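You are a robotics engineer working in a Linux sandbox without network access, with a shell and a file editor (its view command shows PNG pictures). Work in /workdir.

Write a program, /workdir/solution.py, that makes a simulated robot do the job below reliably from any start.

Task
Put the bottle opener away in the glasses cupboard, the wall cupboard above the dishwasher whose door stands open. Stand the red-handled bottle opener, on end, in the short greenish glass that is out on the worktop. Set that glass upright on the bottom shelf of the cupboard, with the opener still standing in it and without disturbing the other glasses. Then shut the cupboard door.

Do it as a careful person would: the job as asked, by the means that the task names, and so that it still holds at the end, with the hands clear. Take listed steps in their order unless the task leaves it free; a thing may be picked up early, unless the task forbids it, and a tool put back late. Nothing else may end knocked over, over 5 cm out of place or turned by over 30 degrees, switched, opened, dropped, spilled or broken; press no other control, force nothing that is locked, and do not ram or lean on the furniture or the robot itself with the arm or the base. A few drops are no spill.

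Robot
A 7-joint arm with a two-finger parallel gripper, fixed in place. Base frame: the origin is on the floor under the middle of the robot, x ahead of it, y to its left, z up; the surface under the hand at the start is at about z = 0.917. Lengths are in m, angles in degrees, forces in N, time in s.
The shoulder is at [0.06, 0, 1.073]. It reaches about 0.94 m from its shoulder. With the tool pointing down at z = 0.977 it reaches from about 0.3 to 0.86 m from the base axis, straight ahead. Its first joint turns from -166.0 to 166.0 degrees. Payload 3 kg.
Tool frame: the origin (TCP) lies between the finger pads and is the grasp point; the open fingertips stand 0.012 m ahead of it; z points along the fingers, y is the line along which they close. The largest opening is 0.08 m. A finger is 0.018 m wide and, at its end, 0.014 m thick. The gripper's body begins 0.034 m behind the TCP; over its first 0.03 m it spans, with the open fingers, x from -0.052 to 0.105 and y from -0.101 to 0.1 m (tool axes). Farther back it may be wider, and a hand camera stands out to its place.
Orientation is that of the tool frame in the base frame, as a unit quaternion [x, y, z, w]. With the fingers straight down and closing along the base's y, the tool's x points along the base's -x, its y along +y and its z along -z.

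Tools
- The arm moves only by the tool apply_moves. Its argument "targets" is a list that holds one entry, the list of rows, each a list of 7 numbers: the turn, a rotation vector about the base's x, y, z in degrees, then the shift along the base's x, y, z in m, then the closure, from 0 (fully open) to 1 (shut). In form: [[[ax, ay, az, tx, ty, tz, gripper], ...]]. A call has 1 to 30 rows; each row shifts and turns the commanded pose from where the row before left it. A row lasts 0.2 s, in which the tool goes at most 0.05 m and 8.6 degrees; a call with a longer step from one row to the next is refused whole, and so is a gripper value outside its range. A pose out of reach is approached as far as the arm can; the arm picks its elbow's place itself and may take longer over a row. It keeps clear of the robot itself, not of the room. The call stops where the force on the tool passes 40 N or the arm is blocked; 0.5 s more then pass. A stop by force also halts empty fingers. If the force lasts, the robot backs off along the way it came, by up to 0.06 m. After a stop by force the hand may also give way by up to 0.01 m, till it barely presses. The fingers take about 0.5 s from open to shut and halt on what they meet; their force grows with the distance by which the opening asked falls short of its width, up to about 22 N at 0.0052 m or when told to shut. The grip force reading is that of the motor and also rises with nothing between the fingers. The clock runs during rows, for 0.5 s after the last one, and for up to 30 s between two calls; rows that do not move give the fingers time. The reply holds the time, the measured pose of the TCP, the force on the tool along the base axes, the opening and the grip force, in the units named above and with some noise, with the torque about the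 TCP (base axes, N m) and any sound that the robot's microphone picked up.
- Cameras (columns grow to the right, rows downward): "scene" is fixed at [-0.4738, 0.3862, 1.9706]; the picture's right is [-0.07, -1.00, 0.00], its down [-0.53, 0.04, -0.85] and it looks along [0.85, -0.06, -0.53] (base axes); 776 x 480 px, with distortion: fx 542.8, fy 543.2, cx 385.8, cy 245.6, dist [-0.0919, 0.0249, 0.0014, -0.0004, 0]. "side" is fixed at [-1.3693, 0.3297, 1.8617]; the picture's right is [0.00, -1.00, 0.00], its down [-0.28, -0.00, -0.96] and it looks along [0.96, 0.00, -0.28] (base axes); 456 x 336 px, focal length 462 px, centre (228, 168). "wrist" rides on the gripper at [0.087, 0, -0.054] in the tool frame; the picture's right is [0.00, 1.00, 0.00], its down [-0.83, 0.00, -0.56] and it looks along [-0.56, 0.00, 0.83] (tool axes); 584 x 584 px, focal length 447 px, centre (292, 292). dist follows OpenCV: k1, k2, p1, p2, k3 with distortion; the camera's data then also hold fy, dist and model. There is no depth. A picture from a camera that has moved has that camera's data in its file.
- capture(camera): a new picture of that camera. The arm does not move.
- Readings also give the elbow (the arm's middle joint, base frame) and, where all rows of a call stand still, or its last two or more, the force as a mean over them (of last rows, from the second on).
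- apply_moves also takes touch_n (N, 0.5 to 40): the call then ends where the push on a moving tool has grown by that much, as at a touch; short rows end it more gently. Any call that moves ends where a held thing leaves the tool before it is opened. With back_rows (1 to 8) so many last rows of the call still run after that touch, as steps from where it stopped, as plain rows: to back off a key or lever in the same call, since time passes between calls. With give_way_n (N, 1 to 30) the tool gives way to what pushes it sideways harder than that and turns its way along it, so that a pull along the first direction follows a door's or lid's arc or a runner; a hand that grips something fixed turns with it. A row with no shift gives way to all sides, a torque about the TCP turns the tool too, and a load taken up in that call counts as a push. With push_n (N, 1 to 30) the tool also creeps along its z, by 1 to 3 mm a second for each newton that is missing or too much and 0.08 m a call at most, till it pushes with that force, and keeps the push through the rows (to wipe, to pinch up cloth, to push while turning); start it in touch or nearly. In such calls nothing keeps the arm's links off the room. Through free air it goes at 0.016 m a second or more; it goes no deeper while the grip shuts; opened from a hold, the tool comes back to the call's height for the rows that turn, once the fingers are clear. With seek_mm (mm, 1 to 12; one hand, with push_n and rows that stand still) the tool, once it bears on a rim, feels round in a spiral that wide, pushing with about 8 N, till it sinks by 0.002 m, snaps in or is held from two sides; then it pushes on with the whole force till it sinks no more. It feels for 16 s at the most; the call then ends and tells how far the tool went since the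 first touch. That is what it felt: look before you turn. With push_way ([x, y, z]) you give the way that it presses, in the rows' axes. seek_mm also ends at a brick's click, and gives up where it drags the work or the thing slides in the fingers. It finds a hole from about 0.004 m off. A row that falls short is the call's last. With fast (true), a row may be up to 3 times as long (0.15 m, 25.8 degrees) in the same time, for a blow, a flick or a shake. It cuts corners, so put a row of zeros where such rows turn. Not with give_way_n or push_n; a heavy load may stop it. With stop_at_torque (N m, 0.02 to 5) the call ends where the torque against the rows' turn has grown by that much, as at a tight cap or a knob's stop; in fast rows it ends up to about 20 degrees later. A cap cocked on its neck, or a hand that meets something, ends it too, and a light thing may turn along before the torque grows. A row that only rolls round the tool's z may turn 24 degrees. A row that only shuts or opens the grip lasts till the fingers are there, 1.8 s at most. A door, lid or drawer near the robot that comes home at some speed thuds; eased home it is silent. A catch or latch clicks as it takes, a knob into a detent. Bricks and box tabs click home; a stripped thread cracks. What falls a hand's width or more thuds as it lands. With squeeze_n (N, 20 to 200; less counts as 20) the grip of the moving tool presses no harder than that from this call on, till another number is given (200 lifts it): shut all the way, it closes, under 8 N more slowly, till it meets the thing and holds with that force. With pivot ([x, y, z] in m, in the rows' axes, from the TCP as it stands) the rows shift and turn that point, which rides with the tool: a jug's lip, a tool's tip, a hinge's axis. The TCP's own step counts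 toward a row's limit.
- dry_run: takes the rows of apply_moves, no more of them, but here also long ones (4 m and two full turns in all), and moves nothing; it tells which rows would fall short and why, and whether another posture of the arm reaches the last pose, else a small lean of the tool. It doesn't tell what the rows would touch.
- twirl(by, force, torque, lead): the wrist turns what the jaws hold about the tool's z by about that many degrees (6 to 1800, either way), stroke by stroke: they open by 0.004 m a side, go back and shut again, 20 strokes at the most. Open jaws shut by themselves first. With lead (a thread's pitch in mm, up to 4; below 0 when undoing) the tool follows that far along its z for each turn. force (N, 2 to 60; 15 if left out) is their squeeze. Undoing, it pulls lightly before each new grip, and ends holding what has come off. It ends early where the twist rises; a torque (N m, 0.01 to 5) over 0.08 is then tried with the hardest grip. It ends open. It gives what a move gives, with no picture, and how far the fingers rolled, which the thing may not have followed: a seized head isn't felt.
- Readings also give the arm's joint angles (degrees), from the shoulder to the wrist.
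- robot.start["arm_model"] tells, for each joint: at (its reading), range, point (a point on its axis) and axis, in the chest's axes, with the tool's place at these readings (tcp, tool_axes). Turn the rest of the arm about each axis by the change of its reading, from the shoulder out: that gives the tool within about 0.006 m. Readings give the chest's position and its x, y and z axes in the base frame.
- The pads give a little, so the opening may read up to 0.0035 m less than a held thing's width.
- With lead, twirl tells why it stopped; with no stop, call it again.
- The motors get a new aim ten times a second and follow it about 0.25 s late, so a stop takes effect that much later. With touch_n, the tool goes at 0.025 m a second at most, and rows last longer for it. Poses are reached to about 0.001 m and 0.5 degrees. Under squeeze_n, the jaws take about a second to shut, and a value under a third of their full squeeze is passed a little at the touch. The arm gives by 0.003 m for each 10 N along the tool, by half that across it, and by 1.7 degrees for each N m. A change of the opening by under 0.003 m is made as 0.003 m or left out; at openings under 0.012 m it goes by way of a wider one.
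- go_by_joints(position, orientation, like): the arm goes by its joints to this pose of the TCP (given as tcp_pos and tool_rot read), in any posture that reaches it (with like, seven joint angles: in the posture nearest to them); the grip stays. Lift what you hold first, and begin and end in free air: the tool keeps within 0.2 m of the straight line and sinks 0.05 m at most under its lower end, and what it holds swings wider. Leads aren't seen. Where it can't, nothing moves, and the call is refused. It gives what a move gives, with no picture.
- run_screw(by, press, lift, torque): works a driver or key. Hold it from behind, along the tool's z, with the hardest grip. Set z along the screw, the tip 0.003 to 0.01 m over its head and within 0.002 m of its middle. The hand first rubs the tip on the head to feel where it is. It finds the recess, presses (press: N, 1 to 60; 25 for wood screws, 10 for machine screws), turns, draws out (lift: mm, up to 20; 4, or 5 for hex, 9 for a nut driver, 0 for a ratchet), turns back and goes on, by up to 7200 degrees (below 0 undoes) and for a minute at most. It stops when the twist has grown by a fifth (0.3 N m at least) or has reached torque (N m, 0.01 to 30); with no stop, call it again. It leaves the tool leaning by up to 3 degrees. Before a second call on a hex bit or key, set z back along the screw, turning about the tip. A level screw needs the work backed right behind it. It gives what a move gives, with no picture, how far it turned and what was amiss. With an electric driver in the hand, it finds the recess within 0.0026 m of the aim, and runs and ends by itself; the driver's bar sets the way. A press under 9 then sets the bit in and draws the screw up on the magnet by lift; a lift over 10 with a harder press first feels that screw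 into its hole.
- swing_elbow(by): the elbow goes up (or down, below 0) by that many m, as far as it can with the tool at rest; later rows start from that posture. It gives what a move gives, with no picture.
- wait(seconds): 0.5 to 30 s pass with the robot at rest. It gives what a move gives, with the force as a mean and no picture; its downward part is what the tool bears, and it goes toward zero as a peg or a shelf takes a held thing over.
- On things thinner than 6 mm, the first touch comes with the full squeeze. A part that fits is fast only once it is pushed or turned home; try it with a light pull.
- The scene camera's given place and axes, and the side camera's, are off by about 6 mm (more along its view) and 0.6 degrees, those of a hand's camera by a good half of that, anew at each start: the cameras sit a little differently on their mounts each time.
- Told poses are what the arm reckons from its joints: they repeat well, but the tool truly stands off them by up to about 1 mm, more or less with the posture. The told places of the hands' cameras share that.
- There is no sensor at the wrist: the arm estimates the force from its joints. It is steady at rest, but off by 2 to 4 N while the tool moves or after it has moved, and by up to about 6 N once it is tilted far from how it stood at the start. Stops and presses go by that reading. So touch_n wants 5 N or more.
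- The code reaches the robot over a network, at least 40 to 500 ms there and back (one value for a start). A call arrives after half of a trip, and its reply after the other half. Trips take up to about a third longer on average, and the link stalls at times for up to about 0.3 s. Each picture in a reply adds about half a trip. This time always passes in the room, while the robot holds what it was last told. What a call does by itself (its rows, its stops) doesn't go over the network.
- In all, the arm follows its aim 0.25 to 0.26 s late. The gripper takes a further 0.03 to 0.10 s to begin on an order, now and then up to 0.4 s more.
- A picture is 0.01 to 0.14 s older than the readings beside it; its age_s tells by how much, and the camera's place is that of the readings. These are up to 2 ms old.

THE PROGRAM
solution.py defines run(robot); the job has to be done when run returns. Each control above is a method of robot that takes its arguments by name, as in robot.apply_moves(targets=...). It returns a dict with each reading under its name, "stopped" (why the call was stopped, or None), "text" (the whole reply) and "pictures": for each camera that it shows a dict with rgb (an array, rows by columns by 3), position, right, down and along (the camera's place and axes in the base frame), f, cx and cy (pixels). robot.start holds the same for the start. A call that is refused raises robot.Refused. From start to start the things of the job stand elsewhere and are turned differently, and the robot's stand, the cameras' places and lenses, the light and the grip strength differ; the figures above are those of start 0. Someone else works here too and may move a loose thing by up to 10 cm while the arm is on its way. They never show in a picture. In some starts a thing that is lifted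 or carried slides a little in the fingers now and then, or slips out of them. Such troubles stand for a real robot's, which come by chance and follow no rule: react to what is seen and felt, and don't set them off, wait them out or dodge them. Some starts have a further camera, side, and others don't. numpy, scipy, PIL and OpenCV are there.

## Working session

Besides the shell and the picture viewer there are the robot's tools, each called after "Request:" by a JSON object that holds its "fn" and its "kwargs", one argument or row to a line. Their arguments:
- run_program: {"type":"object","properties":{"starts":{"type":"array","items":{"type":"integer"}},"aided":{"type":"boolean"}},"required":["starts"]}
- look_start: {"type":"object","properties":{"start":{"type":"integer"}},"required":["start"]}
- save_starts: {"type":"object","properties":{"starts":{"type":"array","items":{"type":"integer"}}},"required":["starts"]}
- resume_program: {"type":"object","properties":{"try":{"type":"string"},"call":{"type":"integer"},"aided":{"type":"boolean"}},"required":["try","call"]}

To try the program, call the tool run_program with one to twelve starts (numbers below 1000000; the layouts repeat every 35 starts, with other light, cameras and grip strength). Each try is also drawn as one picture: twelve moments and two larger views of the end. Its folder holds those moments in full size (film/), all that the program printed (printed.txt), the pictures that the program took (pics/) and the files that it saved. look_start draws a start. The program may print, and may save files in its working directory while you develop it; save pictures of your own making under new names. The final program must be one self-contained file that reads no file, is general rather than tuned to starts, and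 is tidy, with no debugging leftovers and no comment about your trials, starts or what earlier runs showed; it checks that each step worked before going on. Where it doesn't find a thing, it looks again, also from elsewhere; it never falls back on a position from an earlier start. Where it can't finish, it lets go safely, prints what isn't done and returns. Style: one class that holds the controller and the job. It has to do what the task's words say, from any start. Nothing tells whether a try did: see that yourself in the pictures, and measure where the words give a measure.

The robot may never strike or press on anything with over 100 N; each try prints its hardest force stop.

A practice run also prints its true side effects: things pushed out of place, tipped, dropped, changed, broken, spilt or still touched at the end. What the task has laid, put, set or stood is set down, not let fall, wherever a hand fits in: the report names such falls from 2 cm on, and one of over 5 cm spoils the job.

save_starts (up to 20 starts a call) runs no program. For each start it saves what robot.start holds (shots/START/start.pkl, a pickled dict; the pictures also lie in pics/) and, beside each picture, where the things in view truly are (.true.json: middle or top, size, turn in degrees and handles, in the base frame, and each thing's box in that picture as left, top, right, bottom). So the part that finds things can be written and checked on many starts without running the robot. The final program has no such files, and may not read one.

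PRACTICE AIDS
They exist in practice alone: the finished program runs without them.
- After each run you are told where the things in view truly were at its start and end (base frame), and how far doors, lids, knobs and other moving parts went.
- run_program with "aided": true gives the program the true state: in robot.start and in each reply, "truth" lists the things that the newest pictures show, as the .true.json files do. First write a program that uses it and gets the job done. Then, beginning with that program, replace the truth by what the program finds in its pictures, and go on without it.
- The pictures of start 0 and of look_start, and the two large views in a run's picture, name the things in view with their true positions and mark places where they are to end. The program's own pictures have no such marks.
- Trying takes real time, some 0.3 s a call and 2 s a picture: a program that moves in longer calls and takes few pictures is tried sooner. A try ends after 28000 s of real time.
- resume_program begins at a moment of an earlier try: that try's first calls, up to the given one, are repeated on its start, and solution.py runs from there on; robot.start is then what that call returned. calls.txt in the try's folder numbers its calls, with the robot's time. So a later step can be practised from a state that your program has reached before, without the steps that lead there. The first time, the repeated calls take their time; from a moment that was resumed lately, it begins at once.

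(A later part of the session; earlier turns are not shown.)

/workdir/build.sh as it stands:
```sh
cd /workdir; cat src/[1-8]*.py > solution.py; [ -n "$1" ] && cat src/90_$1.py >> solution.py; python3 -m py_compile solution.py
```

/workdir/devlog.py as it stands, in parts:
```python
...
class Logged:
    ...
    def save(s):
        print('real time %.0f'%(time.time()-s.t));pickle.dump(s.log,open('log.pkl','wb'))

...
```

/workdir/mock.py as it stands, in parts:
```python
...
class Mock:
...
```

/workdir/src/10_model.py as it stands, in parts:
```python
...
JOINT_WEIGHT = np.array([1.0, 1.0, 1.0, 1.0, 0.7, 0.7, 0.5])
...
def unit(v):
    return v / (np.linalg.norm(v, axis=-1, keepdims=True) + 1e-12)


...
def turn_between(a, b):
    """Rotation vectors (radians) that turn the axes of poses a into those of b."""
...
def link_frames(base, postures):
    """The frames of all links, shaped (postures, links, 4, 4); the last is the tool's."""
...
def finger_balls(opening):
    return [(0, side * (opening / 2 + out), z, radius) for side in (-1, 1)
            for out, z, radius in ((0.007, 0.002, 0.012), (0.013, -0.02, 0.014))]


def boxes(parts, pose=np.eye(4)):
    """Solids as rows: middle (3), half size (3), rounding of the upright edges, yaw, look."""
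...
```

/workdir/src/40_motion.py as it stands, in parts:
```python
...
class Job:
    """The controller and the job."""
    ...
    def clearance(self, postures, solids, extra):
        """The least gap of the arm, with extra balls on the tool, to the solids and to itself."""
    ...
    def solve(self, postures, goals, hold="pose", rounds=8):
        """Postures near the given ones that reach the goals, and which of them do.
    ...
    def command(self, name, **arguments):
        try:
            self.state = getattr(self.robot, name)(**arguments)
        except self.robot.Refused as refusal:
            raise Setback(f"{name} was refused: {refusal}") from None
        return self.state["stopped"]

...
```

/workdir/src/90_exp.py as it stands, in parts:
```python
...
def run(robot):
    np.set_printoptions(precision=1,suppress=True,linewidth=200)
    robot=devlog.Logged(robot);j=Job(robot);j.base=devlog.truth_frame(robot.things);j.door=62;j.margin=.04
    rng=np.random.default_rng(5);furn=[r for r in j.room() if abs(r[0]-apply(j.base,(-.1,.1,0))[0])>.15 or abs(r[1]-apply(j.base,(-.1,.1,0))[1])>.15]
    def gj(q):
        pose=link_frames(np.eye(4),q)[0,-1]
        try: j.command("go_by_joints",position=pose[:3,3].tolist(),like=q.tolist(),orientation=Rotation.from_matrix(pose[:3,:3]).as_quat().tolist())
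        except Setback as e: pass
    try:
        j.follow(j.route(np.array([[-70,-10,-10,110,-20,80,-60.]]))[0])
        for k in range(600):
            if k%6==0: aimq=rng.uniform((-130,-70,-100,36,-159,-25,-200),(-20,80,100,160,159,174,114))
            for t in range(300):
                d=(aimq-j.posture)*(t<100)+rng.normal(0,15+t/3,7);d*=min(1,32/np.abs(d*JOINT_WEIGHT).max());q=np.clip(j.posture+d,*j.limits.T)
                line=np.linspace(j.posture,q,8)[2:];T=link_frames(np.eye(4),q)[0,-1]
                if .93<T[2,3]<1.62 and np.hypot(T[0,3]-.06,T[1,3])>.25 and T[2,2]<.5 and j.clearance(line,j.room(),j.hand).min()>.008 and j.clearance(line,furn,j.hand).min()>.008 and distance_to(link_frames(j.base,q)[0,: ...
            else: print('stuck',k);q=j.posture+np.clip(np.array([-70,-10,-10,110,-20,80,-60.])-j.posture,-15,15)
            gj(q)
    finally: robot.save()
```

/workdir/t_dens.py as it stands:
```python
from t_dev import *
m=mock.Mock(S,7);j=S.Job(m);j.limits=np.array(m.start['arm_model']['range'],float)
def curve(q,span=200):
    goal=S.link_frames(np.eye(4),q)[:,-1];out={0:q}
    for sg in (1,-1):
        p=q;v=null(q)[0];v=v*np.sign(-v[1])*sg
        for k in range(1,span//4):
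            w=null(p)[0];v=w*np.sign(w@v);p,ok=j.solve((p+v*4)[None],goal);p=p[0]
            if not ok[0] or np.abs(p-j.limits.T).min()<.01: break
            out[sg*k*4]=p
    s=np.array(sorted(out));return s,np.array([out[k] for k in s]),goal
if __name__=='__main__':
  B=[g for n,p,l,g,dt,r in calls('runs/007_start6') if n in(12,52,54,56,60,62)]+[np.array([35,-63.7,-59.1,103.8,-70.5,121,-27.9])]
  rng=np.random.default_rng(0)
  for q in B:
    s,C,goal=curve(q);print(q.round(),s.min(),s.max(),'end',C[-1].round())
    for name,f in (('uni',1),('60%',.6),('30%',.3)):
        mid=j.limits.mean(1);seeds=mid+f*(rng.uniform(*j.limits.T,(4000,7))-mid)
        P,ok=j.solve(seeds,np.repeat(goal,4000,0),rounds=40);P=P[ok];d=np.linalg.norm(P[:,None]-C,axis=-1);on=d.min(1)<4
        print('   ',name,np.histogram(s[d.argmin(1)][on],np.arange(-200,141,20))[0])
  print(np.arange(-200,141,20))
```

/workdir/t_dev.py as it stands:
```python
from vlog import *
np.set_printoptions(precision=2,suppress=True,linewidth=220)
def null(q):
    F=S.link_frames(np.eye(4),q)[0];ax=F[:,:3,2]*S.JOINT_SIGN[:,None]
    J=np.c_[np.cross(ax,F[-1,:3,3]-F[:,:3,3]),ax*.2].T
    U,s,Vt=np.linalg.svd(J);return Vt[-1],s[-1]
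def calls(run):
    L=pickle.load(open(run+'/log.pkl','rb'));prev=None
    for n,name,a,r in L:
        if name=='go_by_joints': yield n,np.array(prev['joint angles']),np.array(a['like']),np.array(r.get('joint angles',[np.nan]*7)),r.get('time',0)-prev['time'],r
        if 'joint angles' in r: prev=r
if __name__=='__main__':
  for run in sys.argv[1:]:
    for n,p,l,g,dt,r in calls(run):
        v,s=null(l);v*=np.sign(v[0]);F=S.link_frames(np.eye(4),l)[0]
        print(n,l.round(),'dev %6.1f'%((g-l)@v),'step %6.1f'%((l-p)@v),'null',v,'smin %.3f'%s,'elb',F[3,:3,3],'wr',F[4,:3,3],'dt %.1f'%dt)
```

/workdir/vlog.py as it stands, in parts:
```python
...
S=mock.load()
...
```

Request:
{"fn": "run_program", "kwargs": {
  "starts": [7],
  "aided": true
}}

```text
start 7: the program ran to its end; ended at 1295 s after 603 calls; force stops 0; side effects: none; picture: runs/010_start7/film.png
truly, at the start (base frame, m): bottle opener middle [0.722, -0.014, 0.922], turned 22.0 degrees; green glass middle [0.685, 0.29, 0.95], turned -115.0 degrees; glasses cupboard bottom shelf top [1.046, 0.212, 1.364], turned -90.0 degrees; glasses cupboard door middle [0.628, 0.361, 1.705], turned to 62.0 degrees (shut 0.0, open 105.0)
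truly, at the end (base frame, m): bottle opener middle [0.722, -0.014, 0.922], turned 22.0 degrees; green glass middle [0.685, 0.29, 0.95], turned -115.0 degrees; glasses cupboard bottom shelf top [1.046, 0.212, 1.364], turned -90.0 degrees; glasses cupboard door middle [0.628, 0.361, 1.705], turned to 62.0 degrees (shut 0.0, open 105.0)
truly, parts that move: glasses cupboard door turns from 0 (shut) to 105 (open) degrees: 62 at the start, 62 to 62 on the way, 62 at the end; cooker hood stop button slides from 0 (shut) to 3 (open) mm: -0 at the start, -0 to -0 on the way, -0 at the end; oven function knob turns from 0 (shut) to 180 (open) degrees: 0 at the start, 0 to 0 on the way, 0 at the end
by_joints REFUSED [-98. -54.  52. 115. -50.  55.  30.]
  call 197 go_by_joints REFUSED [ -80.  -13.  -79.   84.   72.   85. -120.]
  call 217 go_by_joints REFUSED [-63.  23.  -9.  61. -92.  59. -61.]
  call 222 go_by_joints t 483.2 stopped None dev 46.5 F [0.4, 2.3, -1.0] w 0.08 []
  call 224 go_by_joints t 487.2 stopped None dev 25.1 F [-0.3, 3.6, -1.2] w 0.08 []
  call 249 go_by_joints REFUSED [-78. -64.  76. 167. -48.  60.  13.]
  call 262 go_by_joints t 567.0 stopped None dev 63.6 F [-1.4, 3.1, -0.6] w 0.08 []
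  call 298 go_by_joints REFUSED [ -41.    0.  -68.   79.   97.  101. -167.]
  call 299 go_by_joints REFUSED [ -49.    3.  -64.   79.   97.   93. -173.]
  call 300 go_by_joints REFUSED [ -53.    1.  -69.   79.   99.   98. -167.]
  call 301 go_by_joints REFUSED [ -40.   -3.  -68.   79.  100.  101. -176.]
  call 302 go_by_joints REFUSED [ -44.    6.  -70.   79.  109.  104. -174.]
  call 303 go_by_joints REFUSED [ -37.    3.  -78.   79.  108.   97. -174.]
  call 336 go_by_joints t 720.7 stopped None dev 119.9 F [-1.0, 0.5, 1.7] w 0.08 []
  call 337 go_by_joints REFUSED [-124.  -40.  -37.  141.  -69.  -26.  -61.]
  call 338 go_by_joints REFUSED [-112.  -42.  -32.  153.  -69.  -28.  -34.]
  call 363 go_by_joints t 775.9 stopped None dev 17.4 F [-0.1, 0.8, -1.2] w 0.08 []
  call 391 go_by_joints REFUSED [ -93.   25.   70.  167. -112.  135.  -54.]
  call 393 go_by_joints REFUSED [ -74.   27.   71.  169. -108.  127.  -43.]
  call 414 go_by_joints t 881.6 stopped None dev 126.9 F [-1.0, 1.8, 1.0] w 0.08 []
  call 435 go_by_joints REFUSED [-88. -27. -16.  93.  57. 116. -26.]
  call 471 go_by_joints t 1001.7 stopped None dev 21.6 F [-1.3, 1.3, -1.7] w 0.08 []
  call 486 go_by_joints t 1041.9 stopped None dev 215.3 F [-0.6, -0.3, -0.8] w 0.08 []
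  call 487 go_by_joints t 1043.7 stopped None dev 14.0 F [0.0, 0.2, 0.1] w 0.08 []
  call 498 go_by_joints t 1069.0 stopped None dev 61.5 F [-1.6, 0.9, -1.1] w 0.08 []
  call 505 go_by_joints REFUSED [-54.  49.  44.  46.  77. 137.  75.]
  call 507 go_by_joints REFUSED [-45.  16.  34.  69.  81. 116.   6.]
  call 510 go_by_joints t 1091.1 stopped None dev 54.3 F [-0.4, -0.6, 0.4] w 0.08 []
  call 516 go_by_joints REFUSED [ -54.   45.   26.   61.   99.  122. -104.]
  call 525 go_by_joints t 1119.6 stopped None dev 28.4 F [0.3, 1.0, 0.3] w 0.08 []
  call 572 go_by_joints REFUSED [ -70.  -19.  -46.   98. -130.  116. -121.]
  call 576 go_by_joints t 1236.3 stopped None dev 26.8 F [-1.5, -0.8, -2.3] w 0.08 []
real time 1289
```

```bash
cd /workdir; cat > t_fid.py <<'E'
from t_dev import *
np.set_printoptions(precision=0,linewidth=220)
m=mock.Mock(S,7);j=S.Job(m)
rows=[]
for run in sys.argv[1:]:
  for n,p,l,g,dt,r in calls(run):
    F=S.link_frames(np.eye(4),l)[0];tilt=abs(F[3,2,2]);over=F[3,2,3]-F[6,2,3]
    off=np.abs(g-l).max() if np.isfinite(g[0]) else np.nan
    de=np.linalg.norm(S.link_frames(np.eye(4),g)[0,3,:3,3]-F[3,:3,3]) if np.isfinite(g[0]) else np.nan
    line=np.linspace(p,l,12);gap=j.clearance(line,S.boxes(S.ROBOT_STAND),S.finger_balls(.08)).min();T=S.link_frames(np.eye(4),line)[:,-1,:3,3]
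    sink=min(T[0,2],T[-1,2])-T[:,2].min()
    rows.append((tilt,over,de,off))
    if not (de<.025 and off<30): print(n,'from',p,'like',l,'got',g,'tilt %.2f over %.2f de %.3f gap %.3f sink %.3f rise %.2f tz %.1f'%(tilt,over,de,gap,sink,T[-1,2]-T[0,2],F[6,2,2]))
R=np.array(rows);np.save('v/fid.npy',R)
import matplotlib;matplotlib.use('Agg')
E
python3 t_fid.py runs/010_start7 2>&1 | cut -c1-230
```

```text
34 from [-81.  63. 105. 116.   9. 122.  64.] like [-68.  47.  94.  84.  34. 157. 114.] got [-68.  38.  87.  82.  33. 161. 103.] tilt 0.73 over -0.06 de 0.040 gap 0.086 sink 0.000 rise 0.16 tz -0.2
78 from [-81. -15. -54.  74. -20.  67.   4.] like [-61. -19. -58.  92.  19.  22. -14.] got [nan nan nan nan nan nan nan] tilt 0.28 over -0.16 de nan gap 0.020 sink 0.000 rise -0.00 tz -0.2
134 from [-44.  22. -43.  57. 111. 104.   0.] like [-32.  28. -35.  63. 136. 118.  11.] got [nan nan nan nan nan nan nan] tilt 0.27 over -0.21 de nan gap 0.163 sink 0.000 rise -0.02 tz 0.4
171 from [-127.  -25.   32.   99.  -48.   71.   32.] like [-98. -54.  52. 115. -50.  55.  30.] got [nan nan nan nan nan nan nan] tilt 0.64 over -0.18 de nan gap 0.101 sink 0.000 rise -0.02 tz 0.1
183 from [-122.  -20.   44.  100.   76.  146. -114.] like [ -90.  -42.   42.  115.   81.  134. -122.] got [ -84.  -38.   40.  115.   78.  129. -121.] tilt 0.44 over 0.01 de 0.027 gap 0.099 sink 0.000 rise -0.06 tz -0.5
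197 from [ -92.   10.  -56.   64.   33.  130. -137.] like [ -80.  -13.  -79.   84.   72.   85. -120.] got [nan nan nan nan nan nan nan] tilt 0.22 over -0.13 de nan gap 0.008 sink 0.000 rise 0.14 tz -0.1
217 from [-59.  18. -22.  60. -46.  76. -62.] like [-63.  23.  -9.  61. -92.  59. -61.] got [nan nan nan nan nan nan nan] tilt 0.06 over -0.15 de nan gap 0.186 sink 0.000 rise 0.04 tz 0.1
222 from [-80.  51. -57. 127. -64.  85.   6.] like [-69.  70. -89. 143. -37. 111.  55.] got [-76.  24. -81. 138. -46. 140.  86.] tilt 0.94 over 0.00 de 0.246 gap 0.072 sink 0.000 rise 0.17 tz 0.5
224 from [-108.   49.  -87.  122.  -33.  116.   79.] like [-76.  65. -91. 116. -48. 113.  70.] got [-80.  40. -78. 114. -60. 131.  82.] tilt 0.90 over -0.06 de 0.123 gap 0.034 sink 0.000 rise 0.10 tz 0.4
249 from [-72. -36.  67. 135. -28. 106.  -3.] like [-78. -64.  76. 167. -48.  60.  13.] got [nan nan nan nan nan nan nan] tilt 0.87 over 0.13 de nan gap 0.066 sink 0.000 rise -0.05 tz 0.2
262 from [-119.   71.   87.  128.  -21.   98. -102.] like [-107.   66.   55.  136.   22.   98.  -89.] got [ -44.   37.    2.  130.   44.  126. -126.] tilt 0.74 over 0.22 de 0.280 gap 0.135 sink 0.000 rise -0.02 tz 0.5
298 from [ -40.   20.  -72.   47.   87.  107. -169.] like [ -41.    0.  -68.   79.   97.  101. -167.] got [nan nan nan nan nan nan nan] tilt 0.00 over -0.19 de nan gap 0.129 sink 0.000 rise 0.00 tz 0.1
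299 from [ -40.   20.  -72.   47.   87.  107. -169.] like [ -49.    3.  -64.   79.   97.   93. -173.] got [nan nan nan nan nan nan nan] tilt 0.04 over -0.17 de nan gap 0.133 sink 0.000 rise -0.01 tz 0.1
300 from [ -40.   20.  -72.   47.   87.  107. -169.] like [ -53.    1.  -69.   79.   99.   98. -167.] got [nan nan nan nan nan nan nan] tilt 0.02 over -0.19 de nan gap 0.116 sink 0.000 rise 0.00 tz 0.1
301 from [ -40.   20.  -72.   47.   87.  107. -169.] like [ -40.   -3.  -68.   79.  100.  101. -176.] got [nan nan nan nan nan nan nan] tilt 0.05 over -0.22 de nan gap 0.122 sink 0.000 rise 0.03 tz 0.2
302 from [ -40.   20.  -72.   47.   87.  107. -169.] like [ -44.    6.  -70.   79.  109.  104. -174.] got [nan nan nan nan nan nan nan] tilt 0.10 over -0.19 de nan gap 0.143 sink 0.000 rise 0.01 tz 0.2
303 from [ -40.   20.  -72.   47.   87.  107. -169.] like [ -37.    3.  -78.   79.  108.   97. -174.] got [nan nan nan nan nan nan nan] tilt 0.06 over -0.21 de nan gap 0.131 sink 0.000 rise 0.03 tz 0.2
336 from [-102.  -31.  -29.  132.   23.   14. -121.] like [-113.  -63.  -16.  154.    5.    0. -130.] got [-134.  -46.  -20.  130. -115.  -30.  -10.] tilt 0.24 over -0.14 de 0.115 gap 0.015 sink 0.000 rise 0.08 tz -0.0
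337 from [-134.  -46.  -20.  130. -115.  -30.  -10.] like [-124.  -40.  -37.  141.  -69.  -26.  -61.] got [nan nan nan nan nan nan nan] tilt 0.39 over -0.05 de nan gap 0.009 sink 0.000 rise -0.03 tz 0.1
338 from [-134.  -46.  -20.  130. -115.  -30.  -10.] like [-112.  -42.  -32.  153.  -69.  -28.  -34.] got [nan nan nan nan nan nan nan] tilt 0.35 over 0.04 de nan gap 0.020 sink 0.000 rise -0.11 tz -0.1
391 from [ -61.   16.   54.  155. -104.  123.  -33.] like [ -93.   25.   70.  167. -112.  135.  -54.] got [nan nan nan nan nan nan nan] tilt 0.40 over 0.34 de nan gap 0.036 sink 0.000 rise -0.02 tz 0.4
393 from [ -88.    4.   56.  139. -113.  114.  -18.] like [ -74.   27.   71.  169. -108.  127.  -43.] got [nan nan nan nan nan nan nan] tilt 0.42 over 0.38 de nan gap 0.022 sink 0.000 rise -0.23 tz 0.2
414 from [-72. -27.  -9. 104.   2.  50. -89.] like [-101.  -18.  -20.  117.   27.    5.  -99.] got [  16.   20. -147.  111.   70.   18. -127.] tilt 0.11 over -0.04 de 0.099 gap 0.036 sink 0.000 rise -0.07 tz -0.2
435 from [-60. -26.  -1.  80.  46. 136.   2.] like [-88. -27. -16.  93.  57. 116. -26.] got [nan nan nan nan nan nan nan] tilt 0.12 over -0.13 de nan gap 0.017 sink 0.000 rise 0.00 tz -0.5
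471 from [ -22.  -12. -103.   57.   29.  123.  -91.] like [  -5.  -28. -109.   75.   42.   98. -135.] got [   8.  -20. -130.   74.   53.  104. -140.] tilt 0.44 over -0.03 de 0.038 gap 0.071 sink 0.000 rise -0.10 tz -0.4
486 from [-93. -22.  19. 137.  43.  23. -74.] like [-106.  -54.   16.  143.   82.   39.  -74.] got [ -66.  -36.  -25.  122. -133.  -30.  116.] tilt 0.22 over -0.06 de 0.195 gap 0.064 sink 0.000 rise 0.18 tz -0.2
498 from [ -79.   20.  -74.   91.   91.   90. -117.] like [-83.  52. -82.  64. 111.  68. -86.] got [-109.   30.  -20.   64.   68.   45.  -86.] tilt 0.78 over -0.06 de 0.094 gap 0.163 sink 0.000 rise -0.00 tz -0.4
505 from [-66.  25.  19.  70.  67. 129.  41.] like [-54.  49.  44.  46.  77. 137.  75.] got [nan nan nan nan nan nan nan] tilt 0.53 over -0.16 de nan gap 0.129 sink 0.000 rise 0.06 tz 0.2
507 from [-57.  14.  20.  56.  54. 132.  56.] like [-45.  16.  34.  69.  81. 116.   6.] got [nan nan nan nan nan nan nan] tilt 0.15 over -0.13 de nan gap 0.157 sink 0.000 rise 0.04 tz -0.1
510 from [-113.  -38.   47.  120.  -14.   51.   -2.] like [-102.  -70.   58.  134.    5.   30.   22.] got [-77. -42.  45. 131. -49.  43.  59.] tilt 0.79 over -0.10 de 0.183 gap 0.134 sink 0.000 rise -0.00 tz -0.2
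516 from [-73.  13.  50.  91.  71. 115. -70.] like [ -54.   45.   26.   61.   99.  122. -104.] got [nan nan nan nan nan nan nan] tilt 0.30 over -0.10 de nan gap 0.168 sink 0.000 rise -0.00 tz 0.5
525 from [-51. -22. 121. 149. -64.  87. -20.] like [-54. -47.  89. 143. -53. 101. -16.] got [-56. -19.  94. 140. -64. 123.  -4.] tilt 0.74 over 0.12 de 0.150 gap 0.008 sink 0.000 rise 0.19 tz 0.4
572 from [ -96.   -5.  -58.   68.  -84.  107. -142.] like [ -70.  -19.  -46.   98. -130.  116. -121.] got [nan nan nan nan nan nan nan] tilt 0.24 over -0.22 de nan gap 0.030 sink 0.004 rise 0.01 tz 0.3
Traceback (most recent call last):
  File "/workdir/t_fid.py", line 15, in <module>
    import matplotlib;matplotlib.use('Agg')
    ^^^^^^^^^^^^^^^^^
ModuleNotFoundError: No module named 'matplotlib'
```

```bash
cd /workdir; sed -i '/matplotlib/d' t_fid.py; python3 -c "import sklearn" 2>&1; python3 - <<'E'
from t_dev import *
np.set_printoptions(precision=2,linewidth=220)
X=[];Y=[];N=[]
for n,p,l,g,dt,r in calls('runs/010_start7'):
    F=S.link_frames(np.eye(4),l)[0];T=F[6]
    de=np.linalg.norm(S.link_frames(np.eye(4),g)[0,3,:3,3]-F[3,:3,3]) if np.isfinite(g[0]) else np.nan
    y=2 if np.isnan(de) else int(de>.035 or np.abs(g-l).max()>30)
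    rad=S.unit((T[:3,3]-(.06,0,0))*(1,1,0));tan=np.cross(S.UP,rad)
    X.append([*l,abs(F[3,2,2]),F[3,2,3]-T[2,3],T[2,3],F[4,2,3],F[3,2,3],T[2,2],T[2,0],T[2,1],T[:3,2]@rad,T[:3,2]@tan,np.hypot(T[0,3]-.06,T[1,3]),T[0,3],T[1,3],null(l)[1]]);Y.append(y);N.append(n)
X=np.array(X);Y=np.array(Y);names='q1 q2 q3 q4 q5 q6 q7 tilt over tz wz ez zz xz yz zrad ztan r x y smin'.split()
for k,nm in enumerate(names):
    e=np.quantile(X[:,k],np.linspace(0,1,11));b=np.clip(np.searchsorted(e,X[:,k])-1,0,9)
    print('%5s'%nm,'ref',[int(((b==i)&(Y==2)).sum()) for i in range(10)],'dev',[int(((b==i)&(Y==1)).sum()) for i in range(10)],e[[0,1,2,5,8,9,10]])
print(names[7:])
for n,x,y in zip(N,X,Y):
    if y==2: print(n,x[7:])
print()
for n,x,y in zip(N,X,Y):
    if y==0 and x[9]>1.5 and x[12]>0: print(n,x[:7].round(),x[7:])
E
```

```text
Traceback (most recent call last):
  File "<string>", line 1, in <module>
    import sklearn
ModuleNotFoundError: No module named 'sklearn'
   q1 ref [2, 0, 2, 1, 2, 2, 2, 3, 5, 2] dev [1, 3, 1, 0, 2, 2, 0, 1, 0, 1] [-142.97 -111.83 -101.7   -75.68  -49.98  -38.29   -3.07]
   q2 ref [4, 3, 1, 4, 2, 1, 2, 2, 0, 2] dev [4, 2, 0, 0, 0, 0, 0, 0, 0, 5] [-69.67 -29.71 -16.24  12.84  34.39  44.58  75.3 ]
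   q3 ref [6, 3, 3, 0, 2, 0, 0, 2, 2, 3] dev [4, 0, 0, 1, 1, 0, 1, 0, 0, 4] [-116.08  -65.09  -45.88   -8.51   34.8    52.47  123.5 ]
   q4 ref [1, 4, 6, 2, 2, 0, 1, 0, 0, 5] dev [0, 1, 1, 1, 0, 0, 2, 0, 2, 4] [ 36.    58.16  69.79 100.54 130.3  140.85 169.  ]
   q5 ref [3, 3, 2, 0, 0, 0, 1, 1, 3, 8] dev [0, 0, 2, 1, 0, 2, 3, 1, 1, 1] [-159.    -95.79  -65.27   -3.11   58.36   85.35  159.  ]
   q6 ref [2, 1, 3, 0, 1, 3, 3, 4, 2, 2] dev [2, 1, 1, 1, 0, 2, 1, 2, 0, 1] [-28.    11.17  38.14  90.75 121.36 134.61 174.  ]
   q7 ref [6, 2, 1, 2, 2, 2, 1, 3, 1, 1] dev [0, 2, 3, 1, 0, 0, 1, 1, 1, 2] [-204.   -145.07 -112.02  -38.82   29.32   62.48  114.  ]
 tilt ref [1, 2, 3, 1, 2, 0, 3, 3, 3, 3] dev [0, 0, 0, 1, 0, 0, 2, 0, 1, 7] [0.   0.02 0.05 0.15 0.36 0.5  0.95]
 over ref [12, 4, 1, 1, 0, 1, 0, 0, 1, 1] dev [0, 2, 7, 0, 1, 0, 1, 0, 0, 0] [-0.33 -0.15 -0.06  0.13  0.29  0.35  0.45]
   tz ref [1, 1, 0, 1, 0, 0, 1, 3, 4, 10] dev [1, 0, 0, 0, 2, 1, 2, 3, 2, 0] [0.93 0.97 1.03 1.21 1.41 1.52 1.62]
   wz ref [2, 1, 0, 1, 1, 2, 0, 3, 9, 2] dev [2, 1, 1, 0, 1, 1, 4, 1, 0, 0] [0.9  1.09 1.14 1.32 1.47 1.54 1.72]
   ez ref [3, 0, 2, 1, 3, 2, 0, 7, 3, 0] dev [5, 3, 1, 1, 0, 0, 0, 0, 0, 1] [1.08 1.26 1.3  1.36 1.39 1.39 1.4 ]
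   zz ref [0, 0, 0, 1, 0, 0, 1, 5, 10, 4] dev [0, 0, 0, 0, 1, 3, 2, 1, 0, 4] [-1.   -0.88 -0.78 -0.39  0.08  0.27  0.5 ]
   xz ref [2, 2, 1, 1, 5, 4, 1, 1, 3, 1] dev [4, 3, 1, 0, 0, 0, 1, 1, 1, 0] [-1.   -0.79 -0.58  0.07  0.69  0.87  1.  ]
   yz ref [9, 2, 1, 1, 0, 0, 2, 3, 1, 2] dev [2, 3, 2, 2, 1, 0, 0, 1, 0, 0] [-1.   -0.78 -0.57 -0.    0.64  0.84  1.  ]
 zrad ref [0, 1, 1, 2, 3, 7, 1, 3, 0, 3] dev [1, 2, 2, 1, 0, 0, 0, 1, 1, 3] [-1.   -0.67 -0.39  0.19  0.69  0.85  1.  ]
 ztan ref [3, 3, 0, 0, 0, 0, 3, 0, 3, 9] dev [1, 1, 2, 0, 0, 1, 3, 1, 1, 1] [-1.   -0.87 -0.66 -0.04  0.68  0.85  1.  ]
    r ref [2, 2, 2, 2, 2, 7, 1, 2, 0, 1] dev [3, 2, 2, 0, 1, 0, 2, 0, 0, 1] [0.25 0.33 0.39 0.54 0.68 0.74 0.91]
    x ref [4, 0, 1, 1, 6, 1, 2, 1, 1, 4] dev [2, 3, 1, 0, 1, 0, 0, 1, 3, 0] [-0.65 -0.32 -0.18  0.15  0.38  0.51  0.79]
    y ref [1, 0, 4, 2, 1, 0, 2, 3, 7, 1] dev [1, 0, 1, 1, 0, 1, 0, 2, 0, 5] [-0.86 -0.68 -0.6  -0.43 -0.26 -0.15  0.21]
 smin ref [3, 7, 2, 2, 3, 1, 0, 3, 0, 0] dev [0, 1, 0, 1, 1, 1, 1, 2, 1, 3] [0.   0.03 0.04 0.08 0.1  0.12 0.15]
['tilt', 'over', 'tz', 'wz', 'ez', 'zz', 'xz', 'yz', 'zrad', 'ztan', 'r', 'x', 'y', 'smin']
78 [ 0.28 -0.16  1.55  1.51  1.39 -0.17 -0.91  0.37  0.9   0.39  0.63 -0.35 -0.48  0.07]
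134 [ 0.27 -0.21  1.53  1.42  1.32  0.41 -0.12  0.9  -0.09  0.91  0.63  0.57 -0.36  0.06]
171 [ 0.64 -0.18  1.48  1.44  1.3   0.13 -0.63 -0.77  0.27 -0.95  0.46  0.45 -0.25  0.1 ]
197 [ 0.22 -0.13  1.52  1.52  1.38 -0.08 -0.77 -0.63  0.3   0.95  0.56 -0.42 -0.29  0.03]
217 [ 0.06 -0.15  1.48  1.45  1.33  0.13  0.84 -0.52  0.62 -0.77  0.76  0.2  -0.75  0.07]
249 [ 0.87  0.13  1.1   1.11  1.23  0.18  0.36 -0.92  0.35 -0.92  0.32  0.28 -0.24  0.1 ]
298 [ 0.   -0.19  1.58  1.54  1.39  0.08 -0.01 -1.    0.21  0.97  0.53  0.11 -0.53  0.03]
299 [ 0.04 -0.17  1.56  1.53  1.39  0.07  0.05 -1.    0.33  0.94  0.57  0.06 -0.57  0.04]
300 [ 0.02 -0.19  1.57  1.54  1.39  0.1  -0.03 -0.99  0.25  0.96  0.55 -0.02 -0.54  0.03]
301 [ 0.05 -0.22  1.61  1.55  1.39  0.17  0.18 -0.97  0.15  0.97  0.51  0.1  -0.51  0.03]
302 [ 0.1  -0.19  1.58  1.52  1.38  0.19  0.11 -0.98  0.2   0.96  0.55  0.1  -0.55  0.04]
303 [ 0.06 -0.21  1.6   1.53  1.39  0.22  0.1  -0.97  0.25  0.94  0.55  0.07 -0.55  0.02]
337 [ 0.39 -0.05  1.4   1.33  1.36  0.06  0.25 -0.97  0.93  0.35  0.44 -0.32 -0.22  0.03]
338 [ 0.35  0.04  1.32  1.27  1.36 -0.06 -0.25 -0.97  0.95  0.31  0.42 -0.18 -0.34  0.03]
391 [ 0.4   0.34  1.    1.    1.35  0.4   0.69  0.6   0.64 -0.66  0.36  0.26 -0.3   0.05]
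393 [ 0.42  0.38  0.96  1.    1.34  0.23  0.81  0.54  0.69 -0.69  0.34  0.33 -0.21  0.04]
435 [ 0.12 -0.13  1.53  1.62  1.39 -0.52 -0.53  0.67  0.16  0.84  0.32  0.13 -0.32  0.1 ]
505 [ 0.53 -0.16  1.39  1.33  1.24  0.17  0.84  0.52 -0.67  0.73  0.55  0.59 -0.17  0.04]
507 [ 0.15 -0.13  1.49  1.49  1.36 -0.05 -0.    1.   -0.12  0.99  0.54  0.6   0.05  0.07]
516 [ 0.3  -0.1   1.35  1.24  1.25  0.48 -0.83 -0.27 -0.32  0.82  0.65  0.66 -0.25  0.06]
572 [ 0.24 -0.22  1.61  1.51  1.39  0.35  0.91  0.22  0.14 -0.93  0.47 -0.36 -0.19  0.08]

10 [ -45.   12.   20.   68. -128.   37.  -15.] [ 0.07 -0.23  1.59  1.52  1.37  0.49  0.52 -0.7   0.76 -0.43  0.71  0.66 -0.38  0.07]
11 [ -76.   12.   28.   66. -155.   -4.  -40.] [ 0.1  -0.13  1.5   1.54  1.37  0.18  0.97  0.16  0.98  0.01  0.71  0.54 -0.52  0.02]
13 [ -58.  -23.   22.   99. -129.    5.   21.] [ 0.14 -0.15  1.55  1.55  1.39  0.27  0.42 -0.87  0.93 -0.25  0.55  0.56 -0.24  0.03]
15 [ -50.  -10.   14.   93. -108.    7.    7.] [ 0.04 -0.13  1.53  1.52  1.4   0.16  0.22 -0.96  0.96 -0.23  0.62  0.6  -0.3   0.03]
19 [ -33.  -16.   20.  101.  -94.   95. -204.] [ 0.09 -0.15  1.55  1.51  1.4   0.16 -0.32  0.93  0.27 -0.95  0.47  0.45 -0.27  0.1 ]
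21 [ -23.    4.    8.   84. -104.   72. -202.] [ 0.01 -0.14  1.52  1.48  1.38  0.23 -0.4   0.89  0.53 -0.82  0.65  0.63 -0.32  0.1 ]
60 [ -33.   27.   12.   53. -105.   15.   79.] [ 0.09 -0.19  1.51  1.47  1.32  0.23 -0.93 -0.29  0.94 -0.26  0.8   0.79 -0.32  0.04]
61 [ -37.   21.   11.   48. -150.    5.  114.] [ 0.07 -0.24  1.58  1.55  1.34  0.43 -0.78 -0.46  0.9  -0.08  0.74  0.72 -0.33  0.02]
63 [ -54.   30.   30.   46. -143.    4.  114.] [ 0.25 -0.2   1.51  1.49  1.31  0.32 -0.92 -0.21  0.95 -0.04  0.78  0.72 -0.42  0.02]
86 [-74.  23.  40.  80. 150. 157. -27.] [ 0.25 -0.21  1.54  1.37  1.34  0.5  -0.86 -0.14 -0.87 -0.    0.44  0.38 -0.29  0.08]
87 [-57.  36.  33.  47. 128. 132. -26.] [ 0.32 -0.31  1.6   1.44  1.29  0.48 -0.86  0.18 -0.75  0.45  0.49  0.49 -0.24  0.04]
133 [-43.  23. -46.  57. 113. 105.   0.] [ 0.28 -0.21  1.55  1.52  1.34  0.02 -0.28  0.96  0.24  0.97  0.63  0.45 -0.5   0.05]
199 [-67.  -9. -79.  82. 100.  50. -95.] [ 0.16 -0.21  1.6   1.53  1.39  0.36 -0.93  0.01  0.63  0.69  0.63 -0.45 -0.37  0.03]
290 [-86.  -5.  52.  87. -59. -11.  91.] [ 0.06 -0.2   1.59  1.51  1.39  0.19 -0.87  0.45  0.98 -0.05  0.63  0.65 -0.24  0.01]
292 [-78. -18.  19.  97. -48.  13.  60.] [ 0.1  -0.21  1.6   1.54  1.4   0.03 -0.99  0.12  0.95 -0.31  0.57  0.42 -0.45  0.05]
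315 [-107.    4.   41.   84. -103.   80.   -8.] [ 0.04 -0.14  1.53  1.49  1.38  0.2   0.11 -0.97  0.47 -0.86  0.63  0.11 -0.63  0.08]
325 [-102.   -7.   30.   98. -114.  136.  -56.] [ 0.06 -0.17  1.57  1.47  1.4   0.34  0.55 -0.76 -0.4  -0.85  0.38  0.01 -0.38  0.1 ]
326 [-134.   12.   43.   74. -135.  134.  -37.] [ 0.14 -0.24  1.61  1.5   1.37  0.34  0.07 -0.94 -0.38 -0.86  0.46 -0.17 -0.4   0.06]
327 [-131.    2.   42.   91. -139.  149.  -61.] [ 0.02 -0.21  1.59  1.46  1.39  0.41  0.29 -0.87 -0.67 -0.62  0.37 -0.06 -0.35  0.07]
373 [ -89.   37.  -46.   42. -100.  148. -149.] [ 0.44 -0.26  1.55  1.48  1.29  0.04  0.95  0.31 -0.86 -0.51  0.42 -0.18 -0.34  0.03]
374 [ -74.   33.  -47.   50. -133.  146. -156.] [ 0.4  -0.31  1.62  1.48  1.31  0.28  0.96 -0.03 -0.95 -0.12  0.4  -0.03 -0.39  0.04]
375 [ -60.   38.  -37.   53. -123.  143. -142.] [ 0.37 -0.26  1.54  1.39  1.28  0.43  0.9   0.02 -0.83 -0.35  0.49  0.06 -0.49  0.05]
499 [-91.  32. -52.  39. 108.  64. -62.] [ 0.41 -0.3   1.61  1.56  1.32  0.06 -1.   -0.02  0.73  0.68  0.72 -0.13 -0.7   0.03]
518 [-44.  46.  58.  36.  89. 110. -76.] [ 0.61 -0.33  1.58  1.45  1.26  0.45 -0.83 -0.32 -0.46  0.76  0.57  0.62 -0.08  0.02]
519 [ -56.   26.   56.   69.   87.   97. -109.] [ 0.36 -0.19  1.53  1.45  1.34  0.3  -0.85 -0.44 -0.02  0.95  0.6   0.66  0.02  0.06]
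```

```bash
cd /workdir; export OMP_NUM_THREADS=1 OPENBLAS_NUM_THREADS=1; python3 - <<'E'
from t_dens import *
np.set_printoptions(precision=0,linewidth=220)
C={n:(p,l,g) for n,p,l,g,dt,r in calls('runs/010_start7')}
rng=np.random.default_rng(0)
for n in (134,171,217,249,298,505,507,516,336,414,486,498,510,222,133,21,315,519,19,60):
    p,l,g=C[n];s,Q,goal=curve(l,400)
    P,ok=j.solve(rng.uniform(*j.limits.T,(3000,7)),np.repeat(goal,3000,0),rounds=40);P=P[ok]
    F=S.link_frames(np.eye(4),Q)
    print(n,l,'got',g,'near',(np.linalg.norm(P-l,axis=1)<20).sum(),'of',len(P),'s',s.min(),s.max(),'ranges',Q.min(0),Q.max(0),'elbz %.2f %.2f'%(F[:,3,2,3].min(),F[:,3,2,3].max()))
E
```

```text
134 [-32.  28. -35.  63. 136. 118.  11.] got [nan nan nan nan nan nan nan] near 78 of 1411 s -48 316 ranges [-94.  25. -67.  61. -41.  67.   3.] [-15.  96. 163.  65. 162. 125.  44.] elbz 1.12 1.32
171 [-98. -54.  52. 115. -50.  55.  30.] got [nan nan nan nan nan nan nan] near 46 of 1504 s -292 116 ranges [-137.  -98.  -54.  112. -161.   41.  -22.] [ 88. -19.  52. 119.  30. 144.  42.] elbz 1.09 1.40
217 [-63.  23.  -9.  61. -92.  59. -61.] got [nan nan nan nan nan nan nan] near 50 of 1456 s -284 156 ranges [-112.   23. -162.   61. -163.   32. -116.] [-26.  95. 101.  66.  91.  90. -61.] elbz 1.13 1.33
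249 [-78. -64.  76. 167. -48.  60.  13.] got [nan nan nan nan nan nan nan] near 36 of 1421 s -332 72 ranges [ -81.  -98.  -80.  162. -136.   44.  -21.] [ 75. -18.  95. 171.  -2. 179.  38.] elbz 1.02 1.40
298 [ -41.    0.  -68.   79.   97.  101. -167.] got [nan nan nan nan nan nan nan] near 23 of 1467 s -124 172 ranges [-163.    0. -114.   79.   97.  101. -167.] [ -21.   46.   54.   84.  162.  131. -146.] elbz 1.32 1.39
505 [-54.  49.  44.  46.  77. 137.  75.] got [nan nan nan nan nan nan nan] near 88 of 992 s -176 140 ranges [-64.  43. -51.  45. -25. 115.  75.] [-12.  98. 163.  52. 162. 160. 113.] elbz 1.10 1.25
507 [-45.  16.  34.  69.  81. 116.   6.] got [nan nan nan nan nan nan nan] near 49 of 1473 s -232 200 ranges [-72.  14. -98.  69. -48.  83.   6.] [ 35.  96. 162.  75. 163. 149.  60.] elbz 1.12 1.36
516 [ -54.   45.   26.   61.   99.  122. -104.] got [nan nan nan nan nan nan nan] near 66 of 1419 s -156 116 ranges [ -75.   42.  -52.   61.    7.   85. -105.] [-11.  98. 123.  66. 164. 144. -81.] elbz 1.07 1.25
336 [-113.  -63.  -16.  154.    5.    0. -130.] got [-134.  -46.  -20.  130. -115.  -30.  -10.] near 26 of 858 s -136 176 ranges [-164.  -99.  -36.  145.  -99.    0. -186.] [-51. -60.  15. 154.  90.  58. -67.] elbz 1.09 1.30
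414 [-101.  -18.  -20.  117.   27.    5.  -99.] got [  16.   20. -147.  111.   70.   18. -127.] near 53 of 1269 s -100 260 ranges [-164.  -99.  -60.  110. -125.    3. -128.] [ -1. -17.  33. 118.  70.  80. -24.] elbz 1.09 1.40
486 [-106.  -54.   16.  143.   82.   39.  -74.] got [ -66.  -36.  -25.  122. -133.  -30.  116.] near 47 of 862 s -292 88 ranges [-163.  -99.  -43.  143.  -95.    6.  -75.] [  8. -51.  31. 151. 109.  90.  37.] elbz 1.09 1.33
498 [-83.  52. -82.  64. 111.  68. -86.] got [-109.   30.  -20.   64.   68.   45.  -86.] near 49 of 1283 s -84 236 ranges [-164.   29. -128.   63.  -17.   29.  -88.] [-82.  87.  72.  68. 163.  89. -50.] elbz 1.14 1.31
510 [-102.  -70.   58.  134.    5.   30.   22.] got [-77. -42.  45. 131. -49.  43.  59.] near 46 of 1100 s -372 72 ranges [-121.  -98.  -51.  128. -162.   30.  -11.] [ 97. -25.  59. 135.  55. 146.  74.] elbz 1.07 1.39
222 [-69.  70. -89. 143. -37. 111.  55.] got [-76.  24. -81. 138. -46. 140.  86.] near 34 of 1608 s -36 200 ranges [-164.    5.  -89.  134.  -46.   99.   37.] [-68.  97.   8. 146. -26. 156. 108.] elbz 1.04 1.38
133 [-43.  23. -46.  57. 113. 105.   0.] got [-44.  22. -43.  57. 111. 104.   0.] near 72 of 1646 s -84 328 ranges [-116.   19.  -99.   56.  -65.   66.   -1.] [-28.  84. 162.  61. 163. 120.  42.] elbz 1.18 1.35
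21 [ -23.    4.    8.   84. -104.   72. -202.] got [ -20.    4.    5.   84. -104.   72. -202.] near 46 of 1215 s -120 180 ranges [ -86.    4. -105.   84. -128.   38. -209.] [  55.   43.   93.   86.  -52.   90. -201.] elbz 1.32 1.38
315 [-107.    4.   41.   84. -103.   80.   -8.] got [-105.    4.   38.   84. -103.   79.   -8.] near 45 of 1505 s -136 396 ranges [-143.    3. -152.   84. -161.   33.  -74.] [  4.  99. 111.  89.  71. 111.  -7.] elbz 1.10 1.38
519 [ -56.   26.   56.   69.   87.   97. -109.] got [ -56.   25.   55.   69.   88.   97. -109.] near 59 of 1570 s -212 196 ranges [ -67.   18.  -84.   69.  -49.   64. -109.] [ 32.  98. 164.  74. 163. 129. -60.] elbz 1.11 1.35
19 [ -33.  -16.   20.  101.  -94.   95. -204.] got [ -33.  -16.   19.  101.  -94.   95. -204.] near 52 of 1054 s -104 88 ranges [ -94.  -40.  -40.  101. -116.   66. -209.] [  46.  -15.   52.  102.  -63.  115. -204.] elbz 1.35 1.40
60 [ -33.   27.   12.   53. -105.   15.   79.] got [ -32.   27.   10.   53. -105.   15.   80.] near 26 of 1179 s -148 396 ranges [ -66.   27. -156.   52. -162.   -8.  -35.] [ 15.  93. 117.  64. 139.  47.  81.] elbz 1.13 1.32
```

```bash
cd /workdir; python3 - <<'E'
s=open('src/90_exp.py').read()
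a=s.index("    def gj(q):");b=s.index("    try:\n        j.follow")
s=s[:a]+'''    def gj(q):
        n=int(np.abs((q-j.posture)*JOINT_WEIGHT).max()/3)+2
        P=link_frames(np.eye(4),np.linspace(j.posture,q,n+1))[:,-1]
        rows=np.c_[np.degrees(turn_between(P[:-1],P[1:])),np.diff(P[:,:3,3],axis=0),np.zeros(n)]
        try: j.command("apply_moves",targets=[rows.tolist()])
        except Setback as e: print(e)
        robot.log[-1][2]['plan']=q
'''+s[b:]
s=s.replace('range(600)','range(260)').replace('T[2,2]<.5','T[2,2]<.1').replace('>.008','>.025').replace('(-130,-70,-100,36,-159,-25,-200),(-20,80,100,160,159,174,114)','(-130,-60,-80,40,-150,0,-200),(-20,60,80,150,150,160,114)')
open('src/90_exp.py','w').write(s)
E
./build.sh exp
```

```text
(no output)
```

Request:
{"fn": "run_program", "kwargs": {
  "starts": [7],
  "aided": true
}}

```text
start 7: the program ran to its end; ended at 807 s after 263 calls; force stops 0; side effects: none; picture: runs/011_start7/film.png
truly, at the start (base frame, m): bottle opener middle [0.722, -0.014, 0.922], turned 22.0 degrees; green glass middle [0.685, 0.29, 0.95], turned -115.0 degrees; glasses cupboard bottom shelf top [1.046, 0.212, 1.364], turned -90.0 degrees; glasses cupboard door middle [0.628, 0.361, 1.705], turned to 62.0 degrees (shut 0.0, open 105.0)
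truly, at the end (base frame, m): bottle opener middle [0.722, -0.014, 0.922], turned 22.0 degrees; green glass middle [0.685, 0.29, 0.95], turned -115.0 degrees; glasses cupboard bottom shelf top [1.046, 0.212, 1.364], turned -90.0 degrees; glasses cupboard door middle [0.628, 0.361, 1.705], turned to 62.0 degrees (shut 0.0, open 105.0)
truly, parts that move: glasses cupboard door turns from 0 (shut) to 105 (open) degrees: 62 at the start, 62 to 62 on the way, 62 at the end; cooker hood stop button slides from 0 (shut) to 3 (open) mm: -0 at the start, -0 to -0 on the way, -0 at the end; oven function knob turns from 0 (shut) to 180 (open) degrees: 0 at the start, 0 to 0 on the way, 0 at the end
  call 6 apply_moves REFUSED 0
apply_moves was refused: row 1 steps farther than a row can; nothing moved
  call 10 apply_moves REFUSED 0
apply_moves was refused: row 1 steps farther than a row can; nothing moved
  call 11 apply_moves REFUSED 0
apply_moves was refused: row 1 steps farther than a row can; nothing moved
  call 12 apply_moves REFUSED 0
apply_moves was refused: row 1 steps farther than a row can; nothing moved
  call 14 apply_moves REFUSED 0
apply_moves was refused: row 1 steps farther than a row can; nothing moved
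  call 48 apply_moves REFUSED 0
apply_moves was refused: row 1 steps farther than a row can; nothing moved
  call 49 apply_moves REFUSED 0
apply_moves was refused: row 1 steps farther than a row can; nothing moved
  call 51 apply_moves REFUSED 0
apply_moves was refused: row 1 steps farther than a row can; nothing moved
  call 168 apply_moves REFUSED 0
apply_moves was refused: row 1 steps farther than a row can; nothing moved
  call 233 apply_moves REFUSED 0
apply_moves was refused: row 12 steps farther than a row can; nothing moved
  call 235 apply_moves REFUSED 0
apply_moves was refused: row 1 steps farther than a row can; nothing moved
  call 236 apply_moves REFUSED 0
apply_moves was refused: row 1 steps farther than a row can; nothing moved
  call 239 apply_moves REFUSED 0
apply_moves was refused: row 1 steps farther than a row can; nothing moved
  call 240 apply_moves REFUSED 0
apply_moves was refused: row 1 steps farther than a row can; nothing moved
  call 241 apply_moves REFUSED 0
apply_moves was refused: row 1 steps farther than a row can; nothing moved
  call 242 apply_moves REFUSED 0
apply_moves was refused: row 1 steps farther than a row can; nothing moved
real time 808
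```

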